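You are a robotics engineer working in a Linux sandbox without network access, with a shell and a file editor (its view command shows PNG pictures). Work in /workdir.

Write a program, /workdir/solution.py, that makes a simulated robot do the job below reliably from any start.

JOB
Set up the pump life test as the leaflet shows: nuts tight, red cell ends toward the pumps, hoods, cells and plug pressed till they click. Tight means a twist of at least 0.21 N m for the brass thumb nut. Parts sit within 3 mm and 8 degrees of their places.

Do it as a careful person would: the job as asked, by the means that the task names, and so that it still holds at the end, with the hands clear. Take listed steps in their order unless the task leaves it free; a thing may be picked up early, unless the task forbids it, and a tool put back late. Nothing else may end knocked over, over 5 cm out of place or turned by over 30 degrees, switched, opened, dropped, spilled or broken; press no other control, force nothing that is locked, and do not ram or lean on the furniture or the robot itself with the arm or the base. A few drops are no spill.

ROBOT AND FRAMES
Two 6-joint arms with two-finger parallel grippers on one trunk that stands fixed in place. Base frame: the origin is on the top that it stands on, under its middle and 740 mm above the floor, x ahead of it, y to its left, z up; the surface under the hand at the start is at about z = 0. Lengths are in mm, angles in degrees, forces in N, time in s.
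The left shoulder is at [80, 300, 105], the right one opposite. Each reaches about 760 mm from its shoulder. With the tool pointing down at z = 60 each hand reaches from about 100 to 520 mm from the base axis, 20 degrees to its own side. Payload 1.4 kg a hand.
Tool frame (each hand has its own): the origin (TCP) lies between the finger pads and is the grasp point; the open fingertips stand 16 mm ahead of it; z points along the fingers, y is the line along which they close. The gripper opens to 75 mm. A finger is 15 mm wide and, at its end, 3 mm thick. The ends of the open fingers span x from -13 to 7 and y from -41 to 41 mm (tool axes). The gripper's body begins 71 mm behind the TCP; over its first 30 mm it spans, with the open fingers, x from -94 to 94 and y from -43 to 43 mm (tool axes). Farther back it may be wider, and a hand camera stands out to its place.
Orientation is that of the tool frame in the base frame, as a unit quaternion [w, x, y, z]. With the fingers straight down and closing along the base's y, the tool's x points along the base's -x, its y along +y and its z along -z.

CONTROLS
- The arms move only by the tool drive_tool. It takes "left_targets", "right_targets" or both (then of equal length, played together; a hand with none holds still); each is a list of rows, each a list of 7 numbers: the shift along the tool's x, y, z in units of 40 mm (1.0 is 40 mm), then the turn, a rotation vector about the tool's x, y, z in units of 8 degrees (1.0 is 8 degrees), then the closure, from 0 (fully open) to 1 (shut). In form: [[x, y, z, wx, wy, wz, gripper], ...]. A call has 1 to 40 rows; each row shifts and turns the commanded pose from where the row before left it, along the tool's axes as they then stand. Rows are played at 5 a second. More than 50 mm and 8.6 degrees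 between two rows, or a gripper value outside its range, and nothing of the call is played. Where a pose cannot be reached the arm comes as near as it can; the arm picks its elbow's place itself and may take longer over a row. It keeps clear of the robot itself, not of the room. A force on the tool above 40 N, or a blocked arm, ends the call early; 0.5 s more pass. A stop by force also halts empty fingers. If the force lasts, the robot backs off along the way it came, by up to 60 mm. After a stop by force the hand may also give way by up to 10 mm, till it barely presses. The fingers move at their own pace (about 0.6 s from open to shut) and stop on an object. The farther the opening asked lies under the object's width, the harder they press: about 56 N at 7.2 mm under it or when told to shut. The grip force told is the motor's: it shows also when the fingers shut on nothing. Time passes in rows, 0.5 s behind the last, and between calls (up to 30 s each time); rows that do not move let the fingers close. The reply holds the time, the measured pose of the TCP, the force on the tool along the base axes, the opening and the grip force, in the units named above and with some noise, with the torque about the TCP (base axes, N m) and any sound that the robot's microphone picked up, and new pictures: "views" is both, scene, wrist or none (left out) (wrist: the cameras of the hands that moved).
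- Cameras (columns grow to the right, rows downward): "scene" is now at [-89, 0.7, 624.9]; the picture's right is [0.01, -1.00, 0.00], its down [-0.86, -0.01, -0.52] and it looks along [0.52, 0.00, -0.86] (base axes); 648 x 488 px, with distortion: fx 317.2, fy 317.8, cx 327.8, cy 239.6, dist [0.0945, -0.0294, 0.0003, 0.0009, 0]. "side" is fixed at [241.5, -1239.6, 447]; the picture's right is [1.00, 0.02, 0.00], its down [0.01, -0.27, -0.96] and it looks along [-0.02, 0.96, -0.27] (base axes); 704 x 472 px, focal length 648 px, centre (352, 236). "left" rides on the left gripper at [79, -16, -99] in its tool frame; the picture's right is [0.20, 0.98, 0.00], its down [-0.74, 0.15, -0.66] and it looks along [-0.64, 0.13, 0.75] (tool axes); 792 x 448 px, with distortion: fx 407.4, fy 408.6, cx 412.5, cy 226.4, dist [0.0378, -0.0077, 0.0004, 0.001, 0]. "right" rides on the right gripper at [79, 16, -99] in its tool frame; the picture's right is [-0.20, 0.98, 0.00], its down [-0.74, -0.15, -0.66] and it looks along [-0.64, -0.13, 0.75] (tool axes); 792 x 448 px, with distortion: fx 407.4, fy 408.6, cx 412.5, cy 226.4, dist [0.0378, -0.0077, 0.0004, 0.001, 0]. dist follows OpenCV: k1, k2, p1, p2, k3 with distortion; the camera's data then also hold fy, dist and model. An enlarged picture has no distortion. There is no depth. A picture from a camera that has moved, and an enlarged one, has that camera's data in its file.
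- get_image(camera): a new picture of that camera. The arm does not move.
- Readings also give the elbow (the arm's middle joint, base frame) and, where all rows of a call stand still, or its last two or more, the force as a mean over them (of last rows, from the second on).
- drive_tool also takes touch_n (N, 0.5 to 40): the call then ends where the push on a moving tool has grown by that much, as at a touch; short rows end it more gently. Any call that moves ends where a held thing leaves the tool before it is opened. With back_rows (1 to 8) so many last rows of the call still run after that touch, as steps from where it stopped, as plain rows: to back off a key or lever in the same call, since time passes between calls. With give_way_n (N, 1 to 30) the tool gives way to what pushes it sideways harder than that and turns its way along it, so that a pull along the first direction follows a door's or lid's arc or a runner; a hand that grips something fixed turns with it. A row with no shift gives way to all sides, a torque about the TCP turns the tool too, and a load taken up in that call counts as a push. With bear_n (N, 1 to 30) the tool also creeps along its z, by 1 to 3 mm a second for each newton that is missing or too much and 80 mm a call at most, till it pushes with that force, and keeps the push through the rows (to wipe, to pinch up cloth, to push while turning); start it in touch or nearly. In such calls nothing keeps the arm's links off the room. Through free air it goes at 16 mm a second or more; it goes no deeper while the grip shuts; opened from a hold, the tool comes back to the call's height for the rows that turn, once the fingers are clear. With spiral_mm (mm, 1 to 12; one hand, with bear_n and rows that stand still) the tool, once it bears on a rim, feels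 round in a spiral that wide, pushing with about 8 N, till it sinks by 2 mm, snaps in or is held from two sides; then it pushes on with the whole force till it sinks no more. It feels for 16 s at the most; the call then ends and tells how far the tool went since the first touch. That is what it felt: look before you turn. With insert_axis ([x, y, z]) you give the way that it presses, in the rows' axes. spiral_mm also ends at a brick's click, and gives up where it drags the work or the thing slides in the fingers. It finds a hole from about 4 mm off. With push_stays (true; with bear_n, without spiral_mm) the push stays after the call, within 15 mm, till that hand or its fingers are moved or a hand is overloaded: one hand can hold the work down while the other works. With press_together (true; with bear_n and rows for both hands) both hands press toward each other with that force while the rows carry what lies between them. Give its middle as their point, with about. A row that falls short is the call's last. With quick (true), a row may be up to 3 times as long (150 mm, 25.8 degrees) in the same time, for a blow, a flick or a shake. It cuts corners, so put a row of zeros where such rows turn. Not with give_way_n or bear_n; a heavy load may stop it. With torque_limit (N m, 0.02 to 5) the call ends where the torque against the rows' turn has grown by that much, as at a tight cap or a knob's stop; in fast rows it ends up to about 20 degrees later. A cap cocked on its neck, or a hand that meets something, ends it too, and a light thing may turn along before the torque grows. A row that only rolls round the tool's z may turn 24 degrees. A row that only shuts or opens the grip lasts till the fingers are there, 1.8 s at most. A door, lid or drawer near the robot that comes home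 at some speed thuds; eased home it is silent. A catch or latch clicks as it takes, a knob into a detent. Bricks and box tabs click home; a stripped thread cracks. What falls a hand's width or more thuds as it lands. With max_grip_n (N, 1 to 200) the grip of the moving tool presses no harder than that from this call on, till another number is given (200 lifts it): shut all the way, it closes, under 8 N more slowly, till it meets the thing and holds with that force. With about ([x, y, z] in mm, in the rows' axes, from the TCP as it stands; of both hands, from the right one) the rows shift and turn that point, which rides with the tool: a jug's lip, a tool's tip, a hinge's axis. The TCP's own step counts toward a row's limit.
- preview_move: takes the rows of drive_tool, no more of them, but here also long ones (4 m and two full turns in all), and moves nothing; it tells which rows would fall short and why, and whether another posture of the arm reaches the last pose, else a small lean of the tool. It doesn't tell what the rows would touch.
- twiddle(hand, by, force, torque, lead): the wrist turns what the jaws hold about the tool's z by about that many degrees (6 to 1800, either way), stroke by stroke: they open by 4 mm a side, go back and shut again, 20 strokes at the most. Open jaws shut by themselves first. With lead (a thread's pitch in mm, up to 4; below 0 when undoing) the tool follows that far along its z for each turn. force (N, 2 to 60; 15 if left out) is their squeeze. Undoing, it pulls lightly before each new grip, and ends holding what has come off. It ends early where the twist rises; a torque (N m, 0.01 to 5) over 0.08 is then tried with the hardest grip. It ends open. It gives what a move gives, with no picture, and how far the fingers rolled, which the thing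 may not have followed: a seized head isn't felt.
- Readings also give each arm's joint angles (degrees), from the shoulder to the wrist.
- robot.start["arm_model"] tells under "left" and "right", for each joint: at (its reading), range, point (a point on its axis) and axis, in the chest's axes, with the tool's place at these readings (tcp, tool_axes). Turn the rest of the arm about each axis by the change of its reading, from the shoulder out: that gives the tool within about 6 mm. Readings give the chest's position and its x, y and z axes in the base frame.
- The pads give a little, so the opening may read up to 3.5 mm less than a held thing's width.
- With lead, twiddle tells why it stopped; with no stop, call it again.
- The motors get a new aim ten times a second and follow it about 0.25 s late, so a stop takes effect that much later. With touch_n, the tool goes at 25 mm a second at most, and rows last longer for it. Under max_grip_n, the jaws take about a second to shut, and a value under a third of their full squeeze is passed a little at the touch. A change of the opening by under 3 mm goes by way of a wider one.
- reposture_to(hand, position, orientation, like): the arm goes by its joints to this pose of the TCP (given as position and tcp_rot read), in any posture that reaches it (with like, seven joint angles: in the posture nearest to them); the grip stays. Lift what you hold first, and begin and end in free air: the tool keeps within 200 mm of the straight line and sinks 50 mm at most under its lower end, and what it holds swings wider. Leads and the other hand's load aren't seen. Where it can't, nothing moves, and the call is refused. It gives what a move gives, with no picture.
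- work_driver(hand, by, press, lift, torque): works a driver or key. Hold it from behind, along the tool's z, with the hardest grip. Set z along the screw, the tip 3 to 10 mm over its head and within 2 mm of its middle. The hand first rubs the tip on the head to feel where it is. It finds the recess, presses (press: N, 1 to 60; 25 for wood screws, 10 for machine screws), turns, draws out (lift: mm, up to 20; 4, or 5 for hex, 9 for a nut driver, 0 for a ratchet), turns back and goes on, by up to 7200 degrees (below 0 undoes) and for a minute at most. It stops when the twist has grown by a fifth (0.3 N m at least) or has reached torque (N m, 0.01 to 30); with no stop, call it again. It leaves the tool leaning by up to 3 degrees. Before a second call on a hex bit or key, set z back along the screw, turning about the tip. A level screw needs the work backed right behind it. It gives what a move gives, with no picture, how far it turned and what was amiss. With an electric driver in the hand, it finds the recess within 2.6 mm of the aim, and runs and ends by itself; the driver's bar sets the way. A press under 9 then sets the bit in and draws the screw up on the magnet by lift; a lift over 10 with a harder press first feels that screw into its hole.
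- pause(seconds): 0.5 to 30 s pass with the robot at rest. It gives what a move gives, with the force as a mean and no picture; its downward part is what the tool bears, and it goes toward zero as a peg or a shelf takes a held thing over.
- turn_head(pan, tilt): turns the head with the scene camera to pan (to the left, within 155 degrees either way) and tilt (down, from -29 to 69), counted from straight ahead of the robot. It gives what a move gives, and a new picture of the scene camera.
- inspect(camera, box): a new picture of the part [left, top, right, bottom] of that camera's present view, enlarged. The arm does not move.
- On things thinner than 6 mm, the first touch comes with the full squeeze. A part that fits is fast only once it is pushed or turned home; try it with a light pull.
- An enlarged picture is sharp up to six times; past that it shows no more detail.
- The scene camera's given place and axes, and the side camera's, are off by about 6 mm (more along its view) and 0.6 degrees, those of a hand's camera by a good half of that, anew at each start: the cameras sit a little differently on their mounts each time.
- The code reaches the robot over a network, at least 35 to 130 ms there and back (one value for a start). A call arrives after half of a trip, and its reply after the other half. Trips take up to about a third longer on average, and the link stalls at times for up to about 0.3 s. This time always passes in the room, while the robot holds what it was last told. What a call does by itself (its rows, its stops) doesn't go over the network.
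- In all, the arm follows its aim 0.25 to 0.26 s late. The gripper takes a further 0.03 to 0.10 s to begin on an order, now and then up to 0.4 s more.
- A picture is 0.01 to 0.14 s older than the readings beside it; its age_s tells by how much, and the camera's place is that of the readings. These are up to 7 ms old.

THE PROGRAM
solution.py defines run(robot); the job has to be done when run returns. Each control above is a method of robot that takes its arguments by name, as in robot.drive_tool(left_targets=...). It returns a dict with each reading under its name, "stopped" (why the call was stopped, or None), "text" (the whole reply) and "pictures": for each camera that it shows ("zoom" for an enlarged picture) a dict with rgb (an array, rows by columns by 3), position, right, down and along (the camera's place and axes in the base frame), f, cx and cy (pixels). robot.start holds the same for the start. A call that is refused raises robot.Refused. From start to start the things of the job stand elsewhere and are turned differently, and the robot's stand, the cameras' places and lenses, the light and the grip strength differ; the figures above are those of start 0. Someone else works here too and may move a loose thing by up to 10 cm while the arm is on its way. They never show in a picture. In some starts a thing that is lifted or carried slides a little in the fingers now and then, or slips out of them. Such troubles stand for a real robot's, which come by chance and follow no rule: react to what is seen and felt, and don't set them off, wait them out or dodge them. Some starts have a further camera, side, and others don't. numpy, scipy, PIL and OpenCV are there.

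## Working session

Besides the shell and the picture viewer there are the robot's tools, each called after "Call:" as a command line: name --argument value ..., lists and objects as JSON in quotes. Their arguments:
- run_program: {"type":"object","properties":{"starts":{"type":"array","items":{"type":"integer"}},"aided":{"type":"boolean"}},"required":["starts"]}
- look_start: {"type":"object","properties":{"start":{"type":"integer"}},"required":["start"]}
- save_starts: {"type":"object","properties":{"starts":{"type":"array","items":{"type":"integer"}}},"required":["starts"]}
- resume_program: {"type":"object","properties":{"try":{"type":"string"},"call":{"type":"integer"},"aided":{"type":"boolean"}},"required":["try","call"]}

Start 0 reads:
time_s: 0.0
left_position: [396.6, 295.7, 120.8]
left_tcp_rot: [-0.004, -0.001, 1.0, -0.004]
left_ft_force: [0.7, -0.1, -0.2]
left_ft_torque: [0.01, 0.02, 0.02]
left_finger_gap: 75.0
left_finger_force: 0.0
left_joint angles: [0.5, 24.8, 0.0, 75.3, 80.4, 89.6, 0.5]
left_elbow: [191.0, 299.1, 345.1]
right_position: [396.5, -295.4, 124.7]
right_tcp_rot: [-0.009, 0.001, 1.0, 0.004]
right_ft_force: [0.1, -0.3, -0.4]
right_ft_torque: [0.0, -0.03, -0.04]
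right_finger_gap: 75.0
right_finger_force: 0.0
right_joint angles: [0.5, 25.5, 0.0, 73.6, 81.9, 89.5, 0.6]
right_elbow: [192.9, -299.1, 343.0]
chest position: [0.1, 0.2, 105.1]
chest axes: [[1.0, 0.0, 0.0], [0.0, 1.0, 0.0], [0.0, 0.0, 1.0]]
head pan, tilt: [0.5, 58.8]
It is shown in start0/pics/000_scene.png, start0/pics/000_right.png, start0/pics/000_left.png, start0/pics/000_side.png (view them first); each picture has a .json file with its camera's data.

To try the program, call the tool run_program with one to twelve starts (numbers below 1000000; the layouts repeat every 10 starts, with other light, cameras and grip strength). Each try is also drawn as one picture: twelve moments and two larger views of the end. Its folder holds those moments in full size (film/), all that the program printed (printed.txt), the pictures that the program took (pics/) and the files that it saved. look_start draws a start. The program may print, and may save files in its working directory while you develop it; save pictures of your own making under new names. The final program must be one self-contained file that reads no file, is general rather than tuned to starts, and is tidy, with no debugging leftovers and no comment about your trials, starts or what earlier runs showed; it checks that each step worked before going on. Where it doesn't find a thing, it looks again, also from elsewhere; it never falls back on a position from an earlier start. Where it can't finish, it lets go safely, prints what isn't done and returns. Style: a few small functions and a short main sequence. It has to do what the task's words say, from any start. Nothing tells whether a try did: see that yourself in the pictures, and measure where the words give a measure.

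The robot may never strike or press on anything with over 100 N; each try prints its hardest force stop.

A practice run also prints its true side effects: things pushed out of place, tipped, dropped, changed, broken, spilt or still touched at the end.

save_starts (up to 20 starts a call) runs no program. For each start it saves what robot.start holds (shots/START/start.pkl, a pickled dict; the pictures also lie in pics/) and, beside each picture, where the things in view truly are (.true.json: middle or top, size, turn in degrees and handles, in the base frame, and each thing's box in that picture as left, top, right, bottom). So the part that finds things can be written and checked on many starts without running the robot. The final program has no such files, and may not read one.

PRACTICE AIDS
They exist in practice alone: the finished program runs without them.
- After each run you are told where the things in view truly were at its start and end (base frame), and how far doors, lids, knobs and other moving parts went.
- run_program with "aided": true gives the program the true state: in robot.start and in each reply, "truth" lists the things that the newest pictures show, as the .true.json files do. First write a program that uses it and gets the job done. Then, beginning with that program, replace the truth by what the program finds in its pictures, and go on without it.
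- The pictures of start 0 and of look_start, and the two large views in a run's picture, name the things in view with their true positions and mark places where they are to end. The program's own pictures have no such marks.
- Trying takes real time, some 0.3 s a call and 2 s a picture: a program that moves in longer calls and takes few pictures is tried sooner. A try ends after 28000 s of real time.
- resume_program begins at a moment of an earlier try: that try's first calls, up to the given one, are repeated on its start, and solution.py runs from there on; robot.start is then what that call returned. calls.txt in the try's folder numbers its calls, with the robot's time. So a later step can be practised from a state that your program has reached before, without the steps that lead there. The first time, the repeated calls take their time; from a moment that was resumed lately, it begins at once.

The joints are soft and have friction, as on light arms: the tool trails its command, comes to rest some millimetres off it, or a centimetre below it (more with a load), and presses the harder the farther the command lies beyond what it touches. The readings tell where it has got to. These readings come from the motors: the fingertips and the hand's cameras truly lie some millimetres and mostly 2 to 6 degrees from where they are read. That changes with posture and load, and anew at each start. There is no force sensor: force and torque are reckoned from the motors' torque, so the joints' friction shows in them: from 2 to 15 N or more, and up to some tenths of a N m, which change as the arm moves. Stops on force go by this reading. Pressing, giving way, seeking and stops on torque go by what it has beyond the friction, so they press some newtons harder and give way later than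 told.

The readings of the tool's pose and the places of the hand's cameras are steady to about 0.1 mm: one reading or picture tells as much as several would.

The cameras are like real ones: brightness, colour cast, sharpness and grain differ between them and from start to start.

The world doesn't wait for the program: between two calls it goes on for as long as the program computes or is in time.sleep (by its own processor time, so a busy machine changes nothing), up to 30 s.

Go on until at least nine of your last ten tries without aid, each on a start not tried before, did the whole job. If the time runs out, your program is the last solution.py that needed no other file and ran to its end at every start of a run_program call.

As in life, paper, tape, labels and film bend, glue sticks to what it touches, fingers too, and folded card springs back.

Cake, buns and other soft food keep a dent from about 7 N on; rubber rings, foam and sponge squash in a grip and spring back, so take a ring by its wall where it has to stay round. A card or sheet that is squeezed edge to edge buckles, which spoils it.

```bash
cd /workdir; ls -laR . | head -50; cat start0/pics/*.json; nproc; python3 -c "import cv2, scipy, numpy; print(cv2.__version__, scipy.__version__, numpy.__version__)"; pip list 2>/dev/null
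```

```text
.:
total 16
drwxr-xr-x  4 agent agent 4096 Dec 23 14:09 .
drwxr-xr-x 22 root  root  4096 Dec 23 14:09 ..
drwxr-xr-x  2 agent agent 4096 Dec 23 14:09 pics
drwxr-xr-x  3 agent agent 4096 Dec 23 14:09 start0

./pics:
total 8
drwxr-xr-x 2 agent agent 4096 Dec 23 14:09 .
drwxr-xr-x 4 agent agent 4096 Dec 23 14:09 ..

./start0:
total 12
drwxr-xr-x 3 agent agent 4096 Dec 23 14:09 .
drwxr-xr-x 4 agent agent 4096 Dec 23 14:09 ..
drwxr-xr-x 2 agent agent 4096 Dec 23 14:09 pics

./start0/pics:
total 1684
drwxr-xr-x 2 agent agent   4096 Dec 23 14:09 .
drwxr-xr-x 3 agent agent   4096 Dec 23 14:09 ..
-rw-r--r-- 1 agent agent    272 Jan  1  1970 000_left.json
-rw-r--r-- 1 agent agent 389310 Jan  1  1970 000_left.png
-rw-r--r-- 1 agent agent    274 Jan  1  1970 000_right.json
-rw-r--r-- 1 agent agent 476119 Jan  1  1970 000_right.png
-rw-r--r-- 1 agent agent    268 Jan  1  1970 000_scene.json
-rw-r--r-- 1 agent agent 399653 Jan  1  1970 000_scene.png
-rw-r--r-- 1 agent agent    196 Jan  1  1970 000_side.json
-rw-r--r-- 1 agent agent 422127 Jan  1  1970 000_side.png
{"position": [319.1, 280.0, 221.9], "right": [-0.2043, 0.9789, -0.005], "down": [0.7443, 0.1586, 0.6487], "along": [0.6358, 0.1289, -0.7611], "f": 407.4, "cx": 412.5, "cy": 226.4, "fy": 408.6, "dist": [0.0378, -0.0077, 0.0004, 0.001, 0], "model": "radial", "age_s": 0.021}{"position": [319.5, -279.3, 226.3], "right": [0.2039, 0.9789, 0.0035], "down": [0.7507, -0.1586, 0.6414], "along": [0.6284, -0.1282, -0.7672], "f": 407.4, "cx": 412.5, "cy": 226.4, "fy": 408.6, "dist": [0.0378, -0.0077, 0.0004, 0.001, 0], "model": "radial", "age_s": 0.031}{"position": [-89.0, 0.7, 624.9], "right": [0.0094, -1.0, 0.0], "down": [-0.8556, -0.0081, -0.5176], "along": [0.5176, 0.0049, -0.8556], "f": 317.2, "cx": 327.8, "cy": 239.6, "fy":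 317.8, "dist": [0.0945, -0.0294, 0.0003, 0.0009, 0], "model": "radial", "age_s": 0.043}{"position": [241.5, -1239.6, 447.0], "right": [0.9997, 0.0247, 0.0], "down": [0.0066, -0.2653, -0.9641], "along": [-0.0238, 0.9638, -0.2654], "f": 648.4, "cx": 352.0, "cy": 236.0, "age_s": 0.022}2
4.12.0 1.16.1 2.3.5
```

View /workdir/start0/pics/000_scene.png

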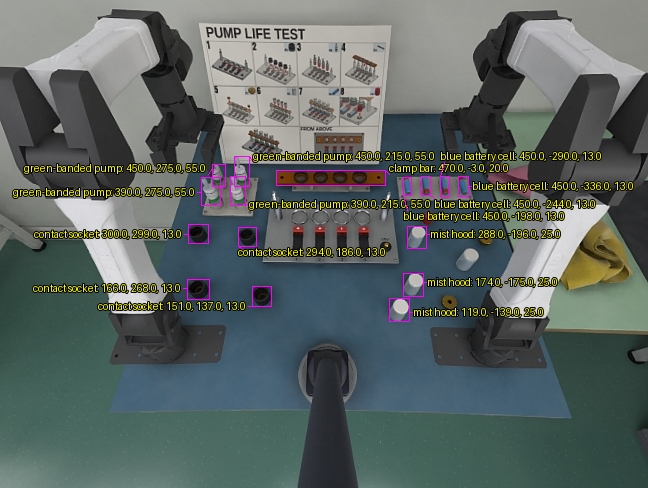

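View /workdir/start0/pics/000_right.png

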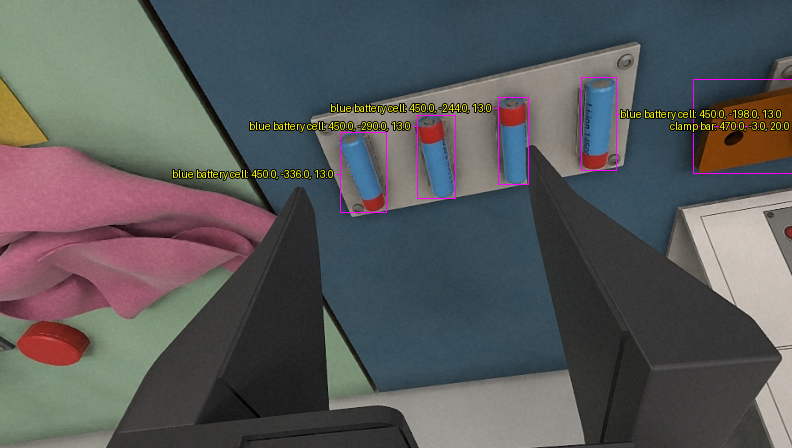

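View /workdir/start0/pics/000_left.png

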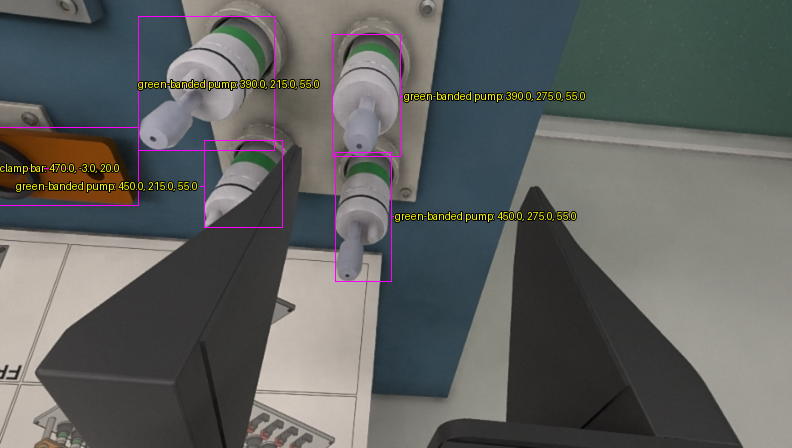

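View /workdir/start0/pics/000_side.png

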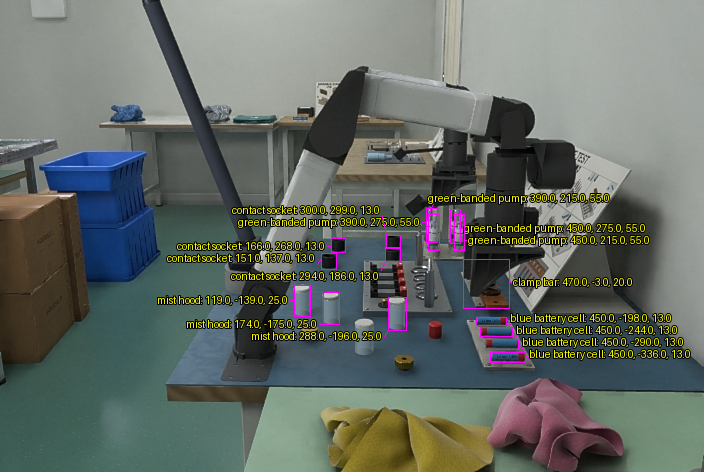

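```bash
cd /workdir; cat > solution.py <<'E'
import pickle
def run(robot):
    s = robot.start
    for k,v in s.items():
        if k not in ('pictures',):
            print(k, v)
    for b in ([195,15,400,170],[200,38,300,128],[295,38,395,128],[203,40,253,86],[250,40,298,86],[295,40,343,86],[340,40,390,86],[208,84,258,128],[253,84,301,128],[296,84,344,128],[338,84,388,128],[225,120,385,175],[255,150,410,275],[390,160,500,330],[180,150,290,320]):
        r = robot.inspect(camera='scene', box=b)
        print(r['text'])
        print({k:(v if k!='rgb' else v.shape) for k,v in r['pictures']['zoom'].items()})
E
```

```text
(no output)
```

Call:
run_program --starts '[0]' --aided true

```text
start 0: the program ran to its end; ended at 2 s after 15 calls; force stops 0; side effects: none; picture: runs/001_start0/film.png
truly, at the start (base frame, mm): clamp bar middle [470.0, -3.0, 20.0], turned -89.0 degrees; contact socket middle [166.0, 268.0, 13.0], turned -88.0 degrees; green-banded pump middle [390.0, 275.0, 55.0], turned -90.0 degrees; contact socket middle [151.0, 137.0, 13.0], turned -119.0 degrees; green-banded pump middle [450.0, 275.0, 55.0], turned -20.0 degrees; contact socket middle [300.0, 299.0, 13.0], turned -96.0 degrees; green-banded pump middle [390.0, 215.0, 55.0], turned 50.0 degrees; contact socket middle [294.0, 186.0, 13.0], turned -80.0 degrees; green-banded pump middle [450.0, 215.0, 55.0], turned 120.0 degrees; blue battery cell middle [450.0, -198.0, 13.0], turned -90.0 degrees; mist hood middle [119.0, -139.0, 25.0], turned -59.0 degrees; blue battery cell middle [450.0, -244.0, 13.0], turned 90.0 degrees; mist hood middle [174.0, -175.0, 25.0], turned -73.0 degrees; blue battery cell middle [450.0, -290.0, 13.0], turned 90.0 degrees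; mist hood middle [288.0, -196.0, 25.0], turned -112.0 degrees; blue battery cell middle [450.0, -336.0, 13.0], turned -90.0 degrees
truly, at the end (base frame, mm): clamp bar middle [470.0, -3.0, 20.0], turned -89.0 degrees; contact socket middle [166.0, 268.0, 13.0], turned -88.0 degrees; green-banded pump middle [390.0, 275.0, 55.0], turned -90.0 degrees; contact socket middle [151.0, 137.0, 13.0], turned -119.0 degrees; green-banded pump middle [450.0, 275.0, 55.0], turned -20.0 degrees; contact socket middle [300.0, 299.0, 13.0], turned -96.0 degrees; green-banded pump middle [390.0, 215.0, 55.0], turned 50.0 degrees; contact socket middle [294.0, 186.0, 13.0], turned -80.0 degrees; green-banded pump middle [450.0, 215.0, 55.0], turned 120.0 degrees; blue battery cell middle [450.0, -198.0, 13.0], turned -90.0 degrees; mist hood middle [119.0, -139.0, 25.0], turned -59.0 degrees; blue battery cell middle [450.0, -244.0, 13.0], turned 90.0 degrees; mist hood middle [174.0, -175.0, 25.0], turned -73.0 degrees; blue battery cell middle [450.0, -290.0, 13.0], turned 90.0 degrees; mist hood middle [288.0, -196.0, 25.0], turned -112.0 degrees; blue battery cell middle [450.0, -336.0, 13.0], turned -90.0 degrees
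0049, -0.8556]), 'f': 3565.7, 'cx': -83.6, 'cy': 2172.5, 'age_s': 0.026, 'rgb': (488, 648, 3)}
11.43 times; it has an f, cx and cy of its own
{'position': array([-89. ,   0.7, 624.9]), 'right': array([ 0.0094, -1.    ,  0.    ]), 'down': array([-0.8556, -0.0081, -0.5176]), 'along': array([ 0.5176,  0.0049, -0.8556]), 'f': 3624.9, 'cx': 1385.0, 'cy': 1734.4, 'age_s': 0.023, 'rgb': (488, 648, 3)}
11.47 times; it has an f, cx and cy of its own
{'position': array([-89. ,   0.7, 624.9]), 'right': array([ 0.0094, -1.    ,  0.    ]), 'down': array([-0.8556, -0.0081, -0.5176]), 'along': array([ 0.5176,  0.0049, -0.8556]), 'f': 3638.3, 'cx': 897.7, 'cy': 1746.2, 'age_s': 0.02, 'rgb': (488, 648, 3)}
11.58 times; it has an f, cx and cy of its own
{'position': array([-89. ,   0.7, 624.9]), 'right': array([ 0.0094, -1.    ,  0.    ]), 'down': array([-0.8556, -0.0081, -0.5176]), 'along': array([ 0.5176,  0.0049, -0.8556]), 'f': 3672.3, 'cx': 413.6, 'cy': 1762.6, 'age_s': 0.017, 'rgb': (488, 648, 3)}
11.49 times; it has an f, cx and cy of its own
{'position': array([-89. ,   0.7, 624.9]), 'right': array([ 0.0094, -1.    ,  0.    ]), 'down': array([-0.8556, -0.0081, -0.5176]), 'along': array([ 0.5176,  0.0049, -0.8556]), 'f': 3645.0, 'cx': -73.7, 'cy': 1749.5, 'age_s': 0.014, 'rgb': (488, 648, 3)}
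4.09 times; it has an f, cx and cy of its own
{'position': array([-89. ,   0.7, 624.9]), 'right': array([ 0.0094, -1.    ,  0.    ]), 'down': array([-0.8556, -0.0081, -0.5176]), 'along': array([ 0.5176,  0.0049, -0.8556]), 'f': 1297.7, 'cx': 415.7, 'cy': 615.2, 'age_s': 0.034, 'rgb': (488, 648, 3)}
3.93 times; it has an f, cx and cy of its own
{'position': array([-89. ,   0.7, 624.9]), 'right': array([ 0.0094, -1.    ,  0.    ]), 'down': array([-0.8556, -0.0081, -0.5176]), 'along': array([ 0.5176,  0.0049, -0.8556]), 'f': 1246.6, 'cx': 305.9, 'cy': 348.9, 'age_s': 0.021, 'rgb': (488, 648, 3)}
2.90 times; it has an f, cx and cy of its own
{'position': array([-89. ,   0.7, 624.9]), 'right': array([ 0.0094, -1.    ,  0.    ]), 'down': array([-0.8556, -0.0081, -0.5176]), 'along': array([ 0.5176,  0.0049, -0.8556]), 'f': 921.1, 'cx': -9.2, 'cy': 228.5, 'age_s': 0.028, 'rgb': (488, 648, 3)}
2.90 times; it has an f, cx and cy of its own
{'position': array([-89. ,   0.7, 624.9]), 'right': array([ 0.0094, -1.    ,  0.    ]), 'down': array([-0.8556, -0.0081, -0.5176]), 'along': array([ 0.5176,  0.0049, -0.8556]), 'f': 918.5, 'cx': 588.6, 'cy': 256.8, 'age_s': 0.025, 'rgb': (488, 648, 3)}
```

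Call:
save_starts --starts '[0,1,2,3,4,5,6,7,8,9,10,11,12,13,14,15,16,17,18,19]'

```text
shots/0: start.pkl, pics/000_scene.true.json, pics/000_right.true.json, pics/000_left.true.json, pics/000_side.true.json
shots/1: start.pkl, pics/000_scene.true.json, pics/000_right.true.json, pics/000_left.true.json, pics/000_side.true.json
shots/2: start.pkl, pics/000_scene.true.json, pics/000_right.true.json, pics/000_left.true.json, pics/000_side.true.json
shots/3: start.pkl, pics/000_scene.true.json, pics/000_right.true.json, pics/000_left.true.json, pics/000_side.true.json
shots/4: start.pkl, pics/000_scene.true.json, pics/000_right.true.json, pics/000_left.true.json, pics/000_side.true.json
shots/5: start.pkl, pics/000_scene.true.json, pics/000_right.true.json, pics/000_left.true.json, pics/000_side.true.json
shots/6: start.pkl, pics/000_scene.true.json, pics/000_right.true.json, pics/000_left.true.json, pics/000_side.true.json
shots/7: start.pkl, pics/000_scene.true.json, pics/000_right.true.json, pics/000_left.true.json, pics/000_side.true.json
shots/8: start.pkl, pics/000_scene.true.json, pics/000_right.true.json, pics/000_left.true.json, pics/000_side.true.json
shots/9: start.pkl, pics/000_scene.true.json, pics/000_right.true.json, pics/000_left.true.json, pics/000_side.true.json
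shots/10: start.pkl, pics/000_scene.true.json, pics/000_right.true.json, pics/000_left.true.json, pics/000_side.true.json
shots/11: start.pkl, pics/000_scene.true.json, pics/000_right.true.json, pics/000_left.true.json, pics/000_side.true.json
shots/12: start.pkl, pics/000_scene.true.json, pics/000_right.true.json, pics/000_left.true.json, pics/000_side.true.json
shots/13: start.pkl, pics/000_scene.true.json, pics/000_right.true.json, pics/000_left.true.json, pics/000_side.true.json
shots/14: start.pkl, pics/000_scene.true.json, pics/000_right.true.json, pics/000_left.true.json, pics/000_side.true.json
shots/15: start.pkl, pics/000_scene.true.json, pics/000_right.true.json, pics/000_left.true.json, pics/000_side.true.json
shots/16: start.pkl, pics/000_scene.true.json, pics/000_right.true.json, pics/000_left.true.json, pics/000_side.true.json
shots/17: start.pkl, pics/000_scene.true.json, pics/000_right.true.json, pics/000_left.true.json, pics/000_side.true.json
shots/18: start.pkl, pics/000_scene.true.json, pics/000_right.true.json, pics/000_left.true.json, pics/000_side.true.json
shots/19: start.pkl, pics/000_scene.true.json, pics/000_right.true.json, pics/000_left.true.json, pics/000_side.true.json
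```

```bash
cd /workdir; ls runs/001_start0 runs/001_start0/*; head -c 9000 runs/001_start0/printed.txt; cat shots/0/pics/000_scene.true.json
```

```text
runs/001_start0/calls.txt
runs/001_start0/film.png
runs/001_start0/printed.txt
runs/001_start0/solution.py

runs/001_start0:
calls.txt
film
film.png
pics
printed.txt
solution.py

runs/001_start0/film:
00_0s.png
01_0s.png
02_0s.png
03_0s.png
04_0s.png
05_0s.png
06_2s.png
07_2s.png
08_2s.png
09_2s.png
10_2s.png
11_2s.png

runs/001_start0/pics:
000_left.json
000_left.png
000_right.json
000_right.png
000_scene.json
000_scene.png
000_side.json
000_side.png
001_zoom.json
001_zoom.png
002_zoom.json
002_zoom.png
003_zoom.json
003_zoom.png
004_zoom.json
004_zoom.png
005_zoom.json
005_zoom.png
006_zoom.json
006_zoom.png
007_zoom.json
007_zoom.png
008_zoom.json
008_zoom.png
009_zoom.json
009_zoom.png
010_zoom.json
010_zoom.png
011_zoom.json
011_zoom.png
012_zoom.json
012_zoom.png
013_zoom.json
013_zoom.png
014_zoom.json
014_zoom.png
015_zoom.json
015_zoom.png
stopped None
text time_s: 0.0
left_position: [396.6, 295.7, 120.8]
left_tcp_rot: [-0.004, -0.001, 1.0, -0.004]
left_ft_force: [0.7, -0.1, -0.2]
left_ft_torque: [0.01, 0.02, 0.02]
left_finger_gap: 75.0
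left_finger_force: 0.0
left_joint angles: [0.5, 24.8, 0.0, 75.3, 80.4, 89.6, 0.5]
left_elbow: [191.0, 299.1, 345.1]
right_position: [396.5, -295.4, 124.7]
right_tcp_rot: [-0.009, 0.001, 1.0, 0.004]
right_ft_force: [0.1, -0.3, -0.4]
right_ft_torque: [0.0, -0.03, -0.04]
right_finger_gap: 75.0
right_finger_force: 0.0
right_joint angles: [0.5, 25.5, 0.0, 73.6, 81.9, 89.5, 0.6]
right_elbow: [192.9, -299.1, 343.0]
chest position: [0.1, 0.2, 105.1]
chest axes: [[1.0, 0.0, 0.0], [0.0, 1.0, 0.0], [0.0, 0.0, 1.0]]
head pan, tilt: [0.5, 58.8]
time_s 0.0
left_position [396.6, 295.7, 120.8]
left_tcp_rot [-0.004, -0.001, 1.0, -0.004]
left_ft_force [0.7, -0.1, -0.2]
left_ft_torque [0.01, 0.02, 0.02]
left_finger_gap 75.0
left_finger_force 0.0
left_joint angles [0.5, 24.8, 0.0, 75.3, 80.4, 89.6, 0.5]
left_elbow [191.0, 299.1, 345.1]
right_position [396.5, -295.4, 124.7]
right_tcp_rot [-0.009, 0.001, 1.0, 0.004]
right_ft_force [0.1, -0.3, -0.4]
right_ft_torque [0.0, -0.03, -0.04]
right_finger_gap 75.0
right_finger_force 0.0
right_joint angles [0.5, 25.5, 0.0, 73.6, 81.9, 89.5, 0.6]
right_elbow [192.9, -299.1, 343.0]
chest position [0.1, 0.2, 105.1]
chest axes [[1.0, 0.0, 0.0], [0.0, 1.0, 0.0], [0.0, 0.0, 1.0]]
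head pan, tilt [0.5, 58.8]
truth [{'name': 'clamp bar', 'centre': [470.0, -3.0, 20.0], 'size': [276.0, 42.0, 12.0], 'yaw': -89.0, 'tilt': 0, 'foot_top_z': [14.0, 26.0]}, {'name': 'contact socket', 'centre': [166.0, 268.0, 13.0], 'size': [34.0, 34.0, 26.0], 'yaw': -88.0, 'tilt': 0, 'foot_top_z': [0.0, 26.0]}, {'name': 'green-banded pump', 'centre': [390.0, 275.0, 55.0], 'size': [24.0, 24.0, 94.0], 'yaw': -90.0, 'tilt': 0, 'foot_top_z': [8.0, 102.0]}, {'name': 'contact socket', 'centre': [151.0, 137.0, 13.0], 'size': [34.0, 34.0, 26.0], 'yaw': -119.0, 'tilt': 0, 'foot_top_z': [0.0, 26.0]}, {'name': 'green-banded pump', 'centre': [450.0, 275.0, 55.0], 'size': [24.0, 24.0, 94.0], 'yaw': -20.0, 'tilt': 0, 'foot_top_z': [8.0, 102.0]}, {'name': 'contact socket', 'centre': [300.0, 299.0, 13.0], 'size': [34.0, 34.0, 26.0], 'yaw': -96.0, 'tilt': 0, 'foot_top_z': [0.0, 26.0]}, {'name': 'green-banded pump', 'centre': [390.0, 215.0, 55.0], 'size': [24.0, 24.0, 94.0], 'yaw': 50.0, 'tilt': 0, 'foot_top_z': [8.0, 102.0]}, {'name': 'contact socket', 'centre': [294.0, 186.0, 13.0], 'size': [34.0, 34.0, 26.0], 'yaw': -80.0, 'tilt': 0, 'foot_top_z': [0.0, 26.0]}, {'name': 'green-banded pump', 'centre': [450.0, 215.0, 55.0], 'size': [24.0, 24.0, 94.0], 'yaw': 120.0, 'tilt': 0, 'foot_top_z': [8.0, 102.0]}, {'name': 'blue battery cell', 'centre': [450.0, -198.0, 13.0], 'size': [15.0, 50.0, 14.0], 'yaw': -90.0, 'tilt': 0, 'foot_top_z': [6.0, 20.0]}, {'name': 'mist hood', 'centre': [119.0, -139.0, 25.0], 'size': [29.0, 29.0, 50.0], 'yaw': -59.0, 'tilt': 0, 'foot_top_z': [0.0, 50.0]}, {'name': 'blue battery cell', 'centre': [450.0, -244.0, 13.0], 'size': [15.0, 50.0, 14.0], 'yaw': 90.0, 'tilt': 0, 'foot_top_z': [6.0, 20.0]}, {'name': 'mist hood', 'centre': [174.0, -175.0, 25.0], 'size': [29.0, 29.0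, 50.0], 'yaw': -73.0, 'tilt': 0, 'foot_top_z': [0.0, 50.0]}, {'name': 'blue battery cell', 'centre': [450.0, -290.0, 13.0], 'size': [15.0, 50.0, 14.0], 'yaw': 90.0, 'tilt': 0, 'foot_top_z': [6.0, 20.0]}, {'name': 'mist hood', 'centre': [288.0, -196.0, 25.0], 'size': [29.0, 29.0, 50.0], 'yaw': -112.0, 'tilt': 0, 'foot_top_z': [0.0, 50.0]}, {'name': 'blue battery cell', 'centre': [450.0, -336.0, 13.0], 'size': [15.0, 50.0, 14.0], 'yaw': -90.0, 'tilt': 0, 'foot_top_z': [6.0, 20.0]}]
arm_model {'left': {'at': [0.47, 24.82, 0.0, 75.26, 80.39, 89.61, 0.54], 'range': [[-148.0, 173.0], [-88.0, 118.0], [0.0, 0.0], [2.0, 175.0], [-88.0, 88.0], [2.0, 178.0], [-118.0, 118.0]], 'point': [[60.0, 300.0, -40.9], [80.0, 299.8, 0.0], [80.0, 299.8, 0.0], [190.8, 298.9, 239.7], [442.5, 296.8, 255.9], [481.4, 296.5, 181.5], [441.6, 296.6, 146.6]], 'axis': [[0.0, 0.0, -1.0], [0.0083, 1.0, 0.0], [0.0, 0.0, 0.0], [0.0083, 1.0, 0.0], [0.0083, 1.0, 0.0], [0.9999, -0.0083, -0.0082], [0.0083, 0.0067, 0.9999]], 'slides': [False, False, False, False, False, False, False], 'tcp': [396.5, 295.7, 15.9], 'tool_axes': [[-1.0, -0.0012, 0.0083], [-0.0013, 1.0, -0.0067], [-0.0083, -0.0067, -0.9999]]}, 'right': {'at': [0.52, 25.46, 0.0, 73.63, 81.93, 89.54, 0.58], 'range': [[-148.0, 173.0], [-88.0, 118.0], [0.0, 0.0], [2.0, 175.0], [-88.0, 88.0], [2.0, 178.0], [-118.0, 118.0]], 'point': [[60.0, -300.0, -40.9], [80.0, -299.8, 0.0], [80.0, -299.8, 0.0], [193.5, -298.8, 238.4], [444.9, -296.5, 258.9], [483.1, -296.2, 184.2], [442.9, -296.2, 149.7]], 'axis': [[0.0, 0.0, 1.0], [-0.0091, 1.0, 0.0], [0.0, 0.0, 0.0], [-0.0091, 1.0, 0.0], [-0.0091, 1.0, 0.0], [-0.9998, -0.0091, 0.0178], [-0.0179, 0.0079, -0.9998]], 'slides': [False, False, False, False, False, False, False], 'tcp': [396.6, -295.2, 19.5], 'tool_axes':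 [[-0.9998, 0.0011, 0.0179], [0.0012, 1.0, 0.0079], [-0.0179, 0.0079, -0.9998]]}}
3.21 times; it has an f, cx and cy of its own
{'position': array([-89. ,   0.7, 624.9]), 'right': array([ 0.0094, -1.    ,  0.    ]), 'down': array([-0.8556, -0.0081, -0.5176]), 'along': array([ 0.5176,  0.0049, -0.8556]), 'f': 1017.6, 'cx': 418.6, 'cy': 699.8, 'age_s': 0.02, 'rgb': (488, 648, 3)}
5.66 times; it has an f, cx and cy of its own
{'position': array([-89. ,   0.7, 624.9]), 'right': array([ 0.0094, -1.    ,  0.    ]), 'down': array([-0.8556, -0.0081, -0.5176]), 'along': array([ 0.5176,  0.0049, -0.8556]), 'f': 1795.9, 'cx': 754.5, 'cy': 1104.4, 'age_s': 0.017, 'rgb': (488, 648, 3)}
5.71 times; it has an f, cx and cy of its own
{'position': array([-89. ,   0.7, 624.9]), 'right': array([ 0.0094, -1.    ,  0.    ]), 'down': array([-0.8556, -0.0081, -0.5176]), 'along': array([ 0.5176,  0.0049, -0.8556]), 'f': 1812.4, 'cx': 227.4, 'cy': 1114.6, 'age_s': 0.015, 'rgb': (488, 648, 3)}
11.14 times; it has an f, cx and cy of its own
{'position': array([-89. ,   0.7, 624.9]), 'right': array([ 0.0094, -1.    ,  0.    ]), 'down': array([-0.8556, -0.0081, -0.5176]), 'along': array([ 0.5176,  0.0049, -0.8556]), 'f': 3533.6, 'cx': 1403.0, 'cy': 2146.7, 'age_s': 0.045, 'rgb': (488, 648, 3)}
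11.22 times; it has an f, cx and cy of its own
{'position': array([-89. ,   0.7, 624.9]), 'right': array([ 0.0094, -1.    ,  0.    ]), 'down': array([-0.8556, -0.0081, -0.5176]), 'along': array([ 0.5176,  0.0049, -0.8556]), 'f': 3559.2, 'cx': 913.5, 'cy': 2168.5, 'age_s': 0.032, 'rgb': (488, 648, 3)}
11.32 times; it has an f, cx and cy of its own
{'position': array([-89. ,   0.7, 624.9]), 'right': array([ 0.0094, -1.    ,  0.    ]), 'down': array([-0.8556, -0.0081, -0.5176]), 'along': array([ 0.5176,  0.0049, -0.8556]), 'f': 3591.7, 'cx': 422.0, 'cy': 2189.2, 'age_s': 0.029, 'rgb': (488, 648, 3)}
11.24 times; it has an f, cx and cy of its own
{'position': array([-89. ,   0.7, 624.9]), 'right': array([ 0.0094, -1.    ,  0.    ]), 'down': array([-0.8556, -0.0081, -0.5176]), 'along': array([ 0.5176,  0.0049, -0.8556]), 'f': 3565.7, 'cx': -83.6, 'cy': 2172.5, 'age_s': 0.026, 'rgb': (488, 648, 3)}
11.43 times; it has an f, cx and cy of its own
{'position': array([-89. ,   0.7, 624.9]), 'right': array([ 0.0094, -1.    ,  0.    ]), 'down': array([-0.8556, -0.0081, -0.5176]), 'along': array([ 0.5176,  0.0049, -0.8556]), 'f': 3624.9, 'cx': 1385.0, 'cy': 1734.4, 'age_s': 0.023, 'rgb': (488, 648, 3)}
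11.47 times; it has an f, cx and cy of its own
{'position': array([-89. ,   0.7, 624.9]), 'right': array([ 0.0094, -1.    ,  0.    ]), 'down': array([-0.8556, -0.0081, -0.5176]), 'along': array([ 0.5176,  0.0049, -0.8556]), 'f': 3638.3, 'cx': 897.7, 'cy': 1746.2, 'age_s': 0.02, 'rgb': (488, 648, 3)}
11.58 times; it has an f, cx and cy of its own
{'position': array([-89. ,   0.7, 624.9]), 'right': array([ 0.0094, -1.    ,  0.    ]), 'down': array([-0.8556, -0.0081, -0.5176]), 'along': array([ 0.5176,  0.0049, -0.8556]), 'f': 3672.3, 'cx': 413.6, 'cy': 1762.6, 'age_s': 0.017, 'rgb': (488, 648, 3)}
11.49 times; it has an f, cx and cy of its own
{'position': array([-89. ,   0.7, 624.9]), 'right': array([ 0.0094, -1.    ,  0.    ]), 'down': array([-0.8556, -0.0081, -0.5176]), 'along': array([ 0.5176,  0.0049, -0.8556]), 'f': 3645.0, 'cx': -73.7, 'cy': 1749.5, 'age_s': 0.014, 'rgb': (488, 648, 3)}
4.09 times; it has an f, cx and cy of its own
{'position': array([-89. ,   0.7, 624.9]), 'right': array([ 0.0094, -1.    ,  0.    ]), 'down': array([-0.8556, -0.0081, -0.5176]), 'along': array([ 0.5176,  0.0049, -0.8556]), 'f': 1297.7, 'cx': 415.7, 'cy': 615.2, 'age_s': 0.034, 'rgb': (488, 648, 3)}
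3.93 times; it has an f, cx and cy of its own
{'position': array([-89. ,   0.7, 624.9]), 'right': array([ 0.0094, -1.    ,  0.    ]), 'down': array([-0.8556, -0.0081, -0.5176]), 'along': array([ 0.5176,  0.0049, -0.8556]), 'f': 1246.6, 'cx': 305.9, 'cy': 348.9, 'age_s': 0.021, 'rgb'{"time_s": 0.0, "things": [{"name": "clamp bar", "centre": [470.0, -3.0, 20.0], "size": [276.0, 42.0, 12.0], "yaw": -89.0, "tilt": 0, "foot_top_z": [14.0, 26.0], "box": [276, 170, 385, 185]}, {"name": "contact socket", "centre": [166.0, 268.0, 13.0], "size": [34.0, 34.0, 26.0], "yaw": -88.0, "tilt": 0, "foot_top_z": [0.0, 26.0], "box": [187, 279, 209, 299]}, {"name": "green-banded pump", "centre": [390.0, 275.0, 55.0], "size": [24.0, 24.0, 94.0], "yaw": -90.0, "tilt": 0, "foot_top_z": [8.0, 102.0], "box": [201, 177, 220, 205]}, {"name": "contact socket", "centre": [151.0, 137.0, 13.0], "size": [34.0, 34.0, 26.0], "yaw": -119.0, "tilt": 0, "foot_top_z": [0.0, 26.0], "box": [252, 286, 271, 306]}, {"name": "green-banded pump", "centre": [450.0, 275.0, 55.0], "size": [24.0, 24.0, 94.0], "yaw": -20.0, "tilt": 0, "foot_top_z": [8.0, 102.0], "box": [212, 164, 225, 186]}, {"name": "contact socket", "centre": [300.0, 299.0, 13.0], "size": [34.0, 34.0, 26.0], "yaw": -96.0, "tilt": 0, "foot_top_z": [0.0, 26.0], "box": [188, 224, 208, 243]}, {"name": "green-banded pump", "centre": [390.0, 215.0, 55.0], "size": [24.0, 24.0, 94.0], "yaw": 50.0, "tilt": 0, "foot_top_z": [8.0, 102.0], "box": [230, 176, 245, 205]}, {"name": "contact socket", "centre": [294.0, 186.0, 13.0], "size": [34.0, 34.0, 26.0], "yaw": -80.0, "tilt": 0, "foot_top_z": [0.0, 26.0], "box": [238, 227, 256, 246]}, {"name": "green-banded pump", "centre": [450.0, 215.0, 55.0], "size": [24.0, 24.0, 94.0], "yaw": 120.0, "tilt": 0, "foot_top_z": [8.0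, 102.0], "box": [234, 156, 249, 186]}, {"name": "blue battery cell", "centre": [450.0, -198.0, 13.0], "size": [15.0, 50.0, 14.0], "yaw": -90.0, "tilt": 0, "foot_top_z": [6.0, 20.0], "box": [403, 177, 411, 195]}, {"name": "mist hood", "centre": [119.0, -139.0, 25.0], "size": [29.0, 29.0, 50.0], "yaw": -59.0, "tilt": 0, "foot_top_z": [0.0, 50.0], "box": [389, 298, 409, 321]}, {"name": "blue battery cell", "centre": [450.0, -244.0, 13.0], "size": [15.0, 50.0, 14.0], "yaw": 90.0, "tilt": 0, "foot_top_z": [6.0, 20.0], "box": [421, 176, 430, 195]}, {"name": "mist hood", "centre": [174.0, -175.0, 25.0], "size": [29.0, 29.0, 50.0], "yaw": -73.0, "tilt": 0, "foot_top_z": [0.0, 50.0], "box": [403, 273, 423, 296]}, {"name": "blue battery cell", "centre": [450.0, -290.0, 13.0], "size": [15.0, 50.0, 14.0], "yaw": 90.0, "tilt": 0, "foot_top_z": [6.0, 20.0], "box": [440, 176, 449, 196]}, {"name": "mist hood", "centre": [288.0, -196.0, 25.0], "size": [29.0, 29.0, 50.0], "yaw": -112.0, "tilt": 0, "foot_top_z": [0.0, 50.0], "box": [407, 226, 426, 248]}, {"name": "blue battery cell", "centre": [450.0, -336.0, 13.0], "size": [15.0, 50.0, 14.0], "yaw": -90.0, "tilt": 0, "foot_top_z": [6.0, 20.0], "box": [458, 176, 468, 196]}]}
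```

View /workdir/runs/001_start0/pics/001_zoom.png

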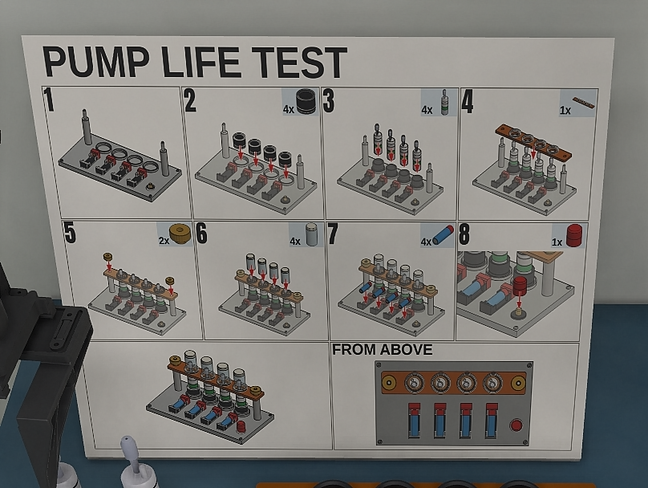

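```bash
cd /workdir; mkdir -p tools tmp; cat > tools/mont.py <<'E'
#!/usr/bin/env python3
import sys, cv2, numpy as np, os
# usage: mont.py out cols scale files...
out, cols, sc = sys.argv[1], int(sys.argv[2]), float(sys.argv[3])
ims=[]
for f in sys.argv[4:]:
    im=cv2.imread(f)
    im=cv2.resize(im,None,fx=sc,fy=sc,interpolation=cv2.INTER_AREA if sc<1 else cv2.INTER_CUBIC)
    p=f.split('/')
    cv2.putText(im,(p[-3][:12]+'/' if len(p)>2 else '')+p[-1][:-4],(3,12),0,0.4,(0,255,255),1)
    ims.append(im)
h=max(i.shape[0] for i in ims); w=max(i.shape[1] for i in ims)
rows=(len(ims)+cols-1)//cols
M=np.zeros((rows*h,cols*w,3),np.uint8)
for k,i in enumerate(ims):
    M[k//cols*h:k//cols*h+i.shape[0],k%cols*w:k%cols*w+i.shape[1]]=i
cv2.imwrite(out,M)
E
chmod +x tools/mont.py; P=runs/001_start0/pics; tools/mont.py tmp/a.png 2 1 $P/00[4-7]_zoom.png; tools/mont.py tmp/b.png 2 1 $P/00[89]_zoom.png $P/01[01]_zoom.png;  tools/mont.py tmp/c.png 2 1 $P/01[2-5]_zoom.png
```

```text
(no output)
```

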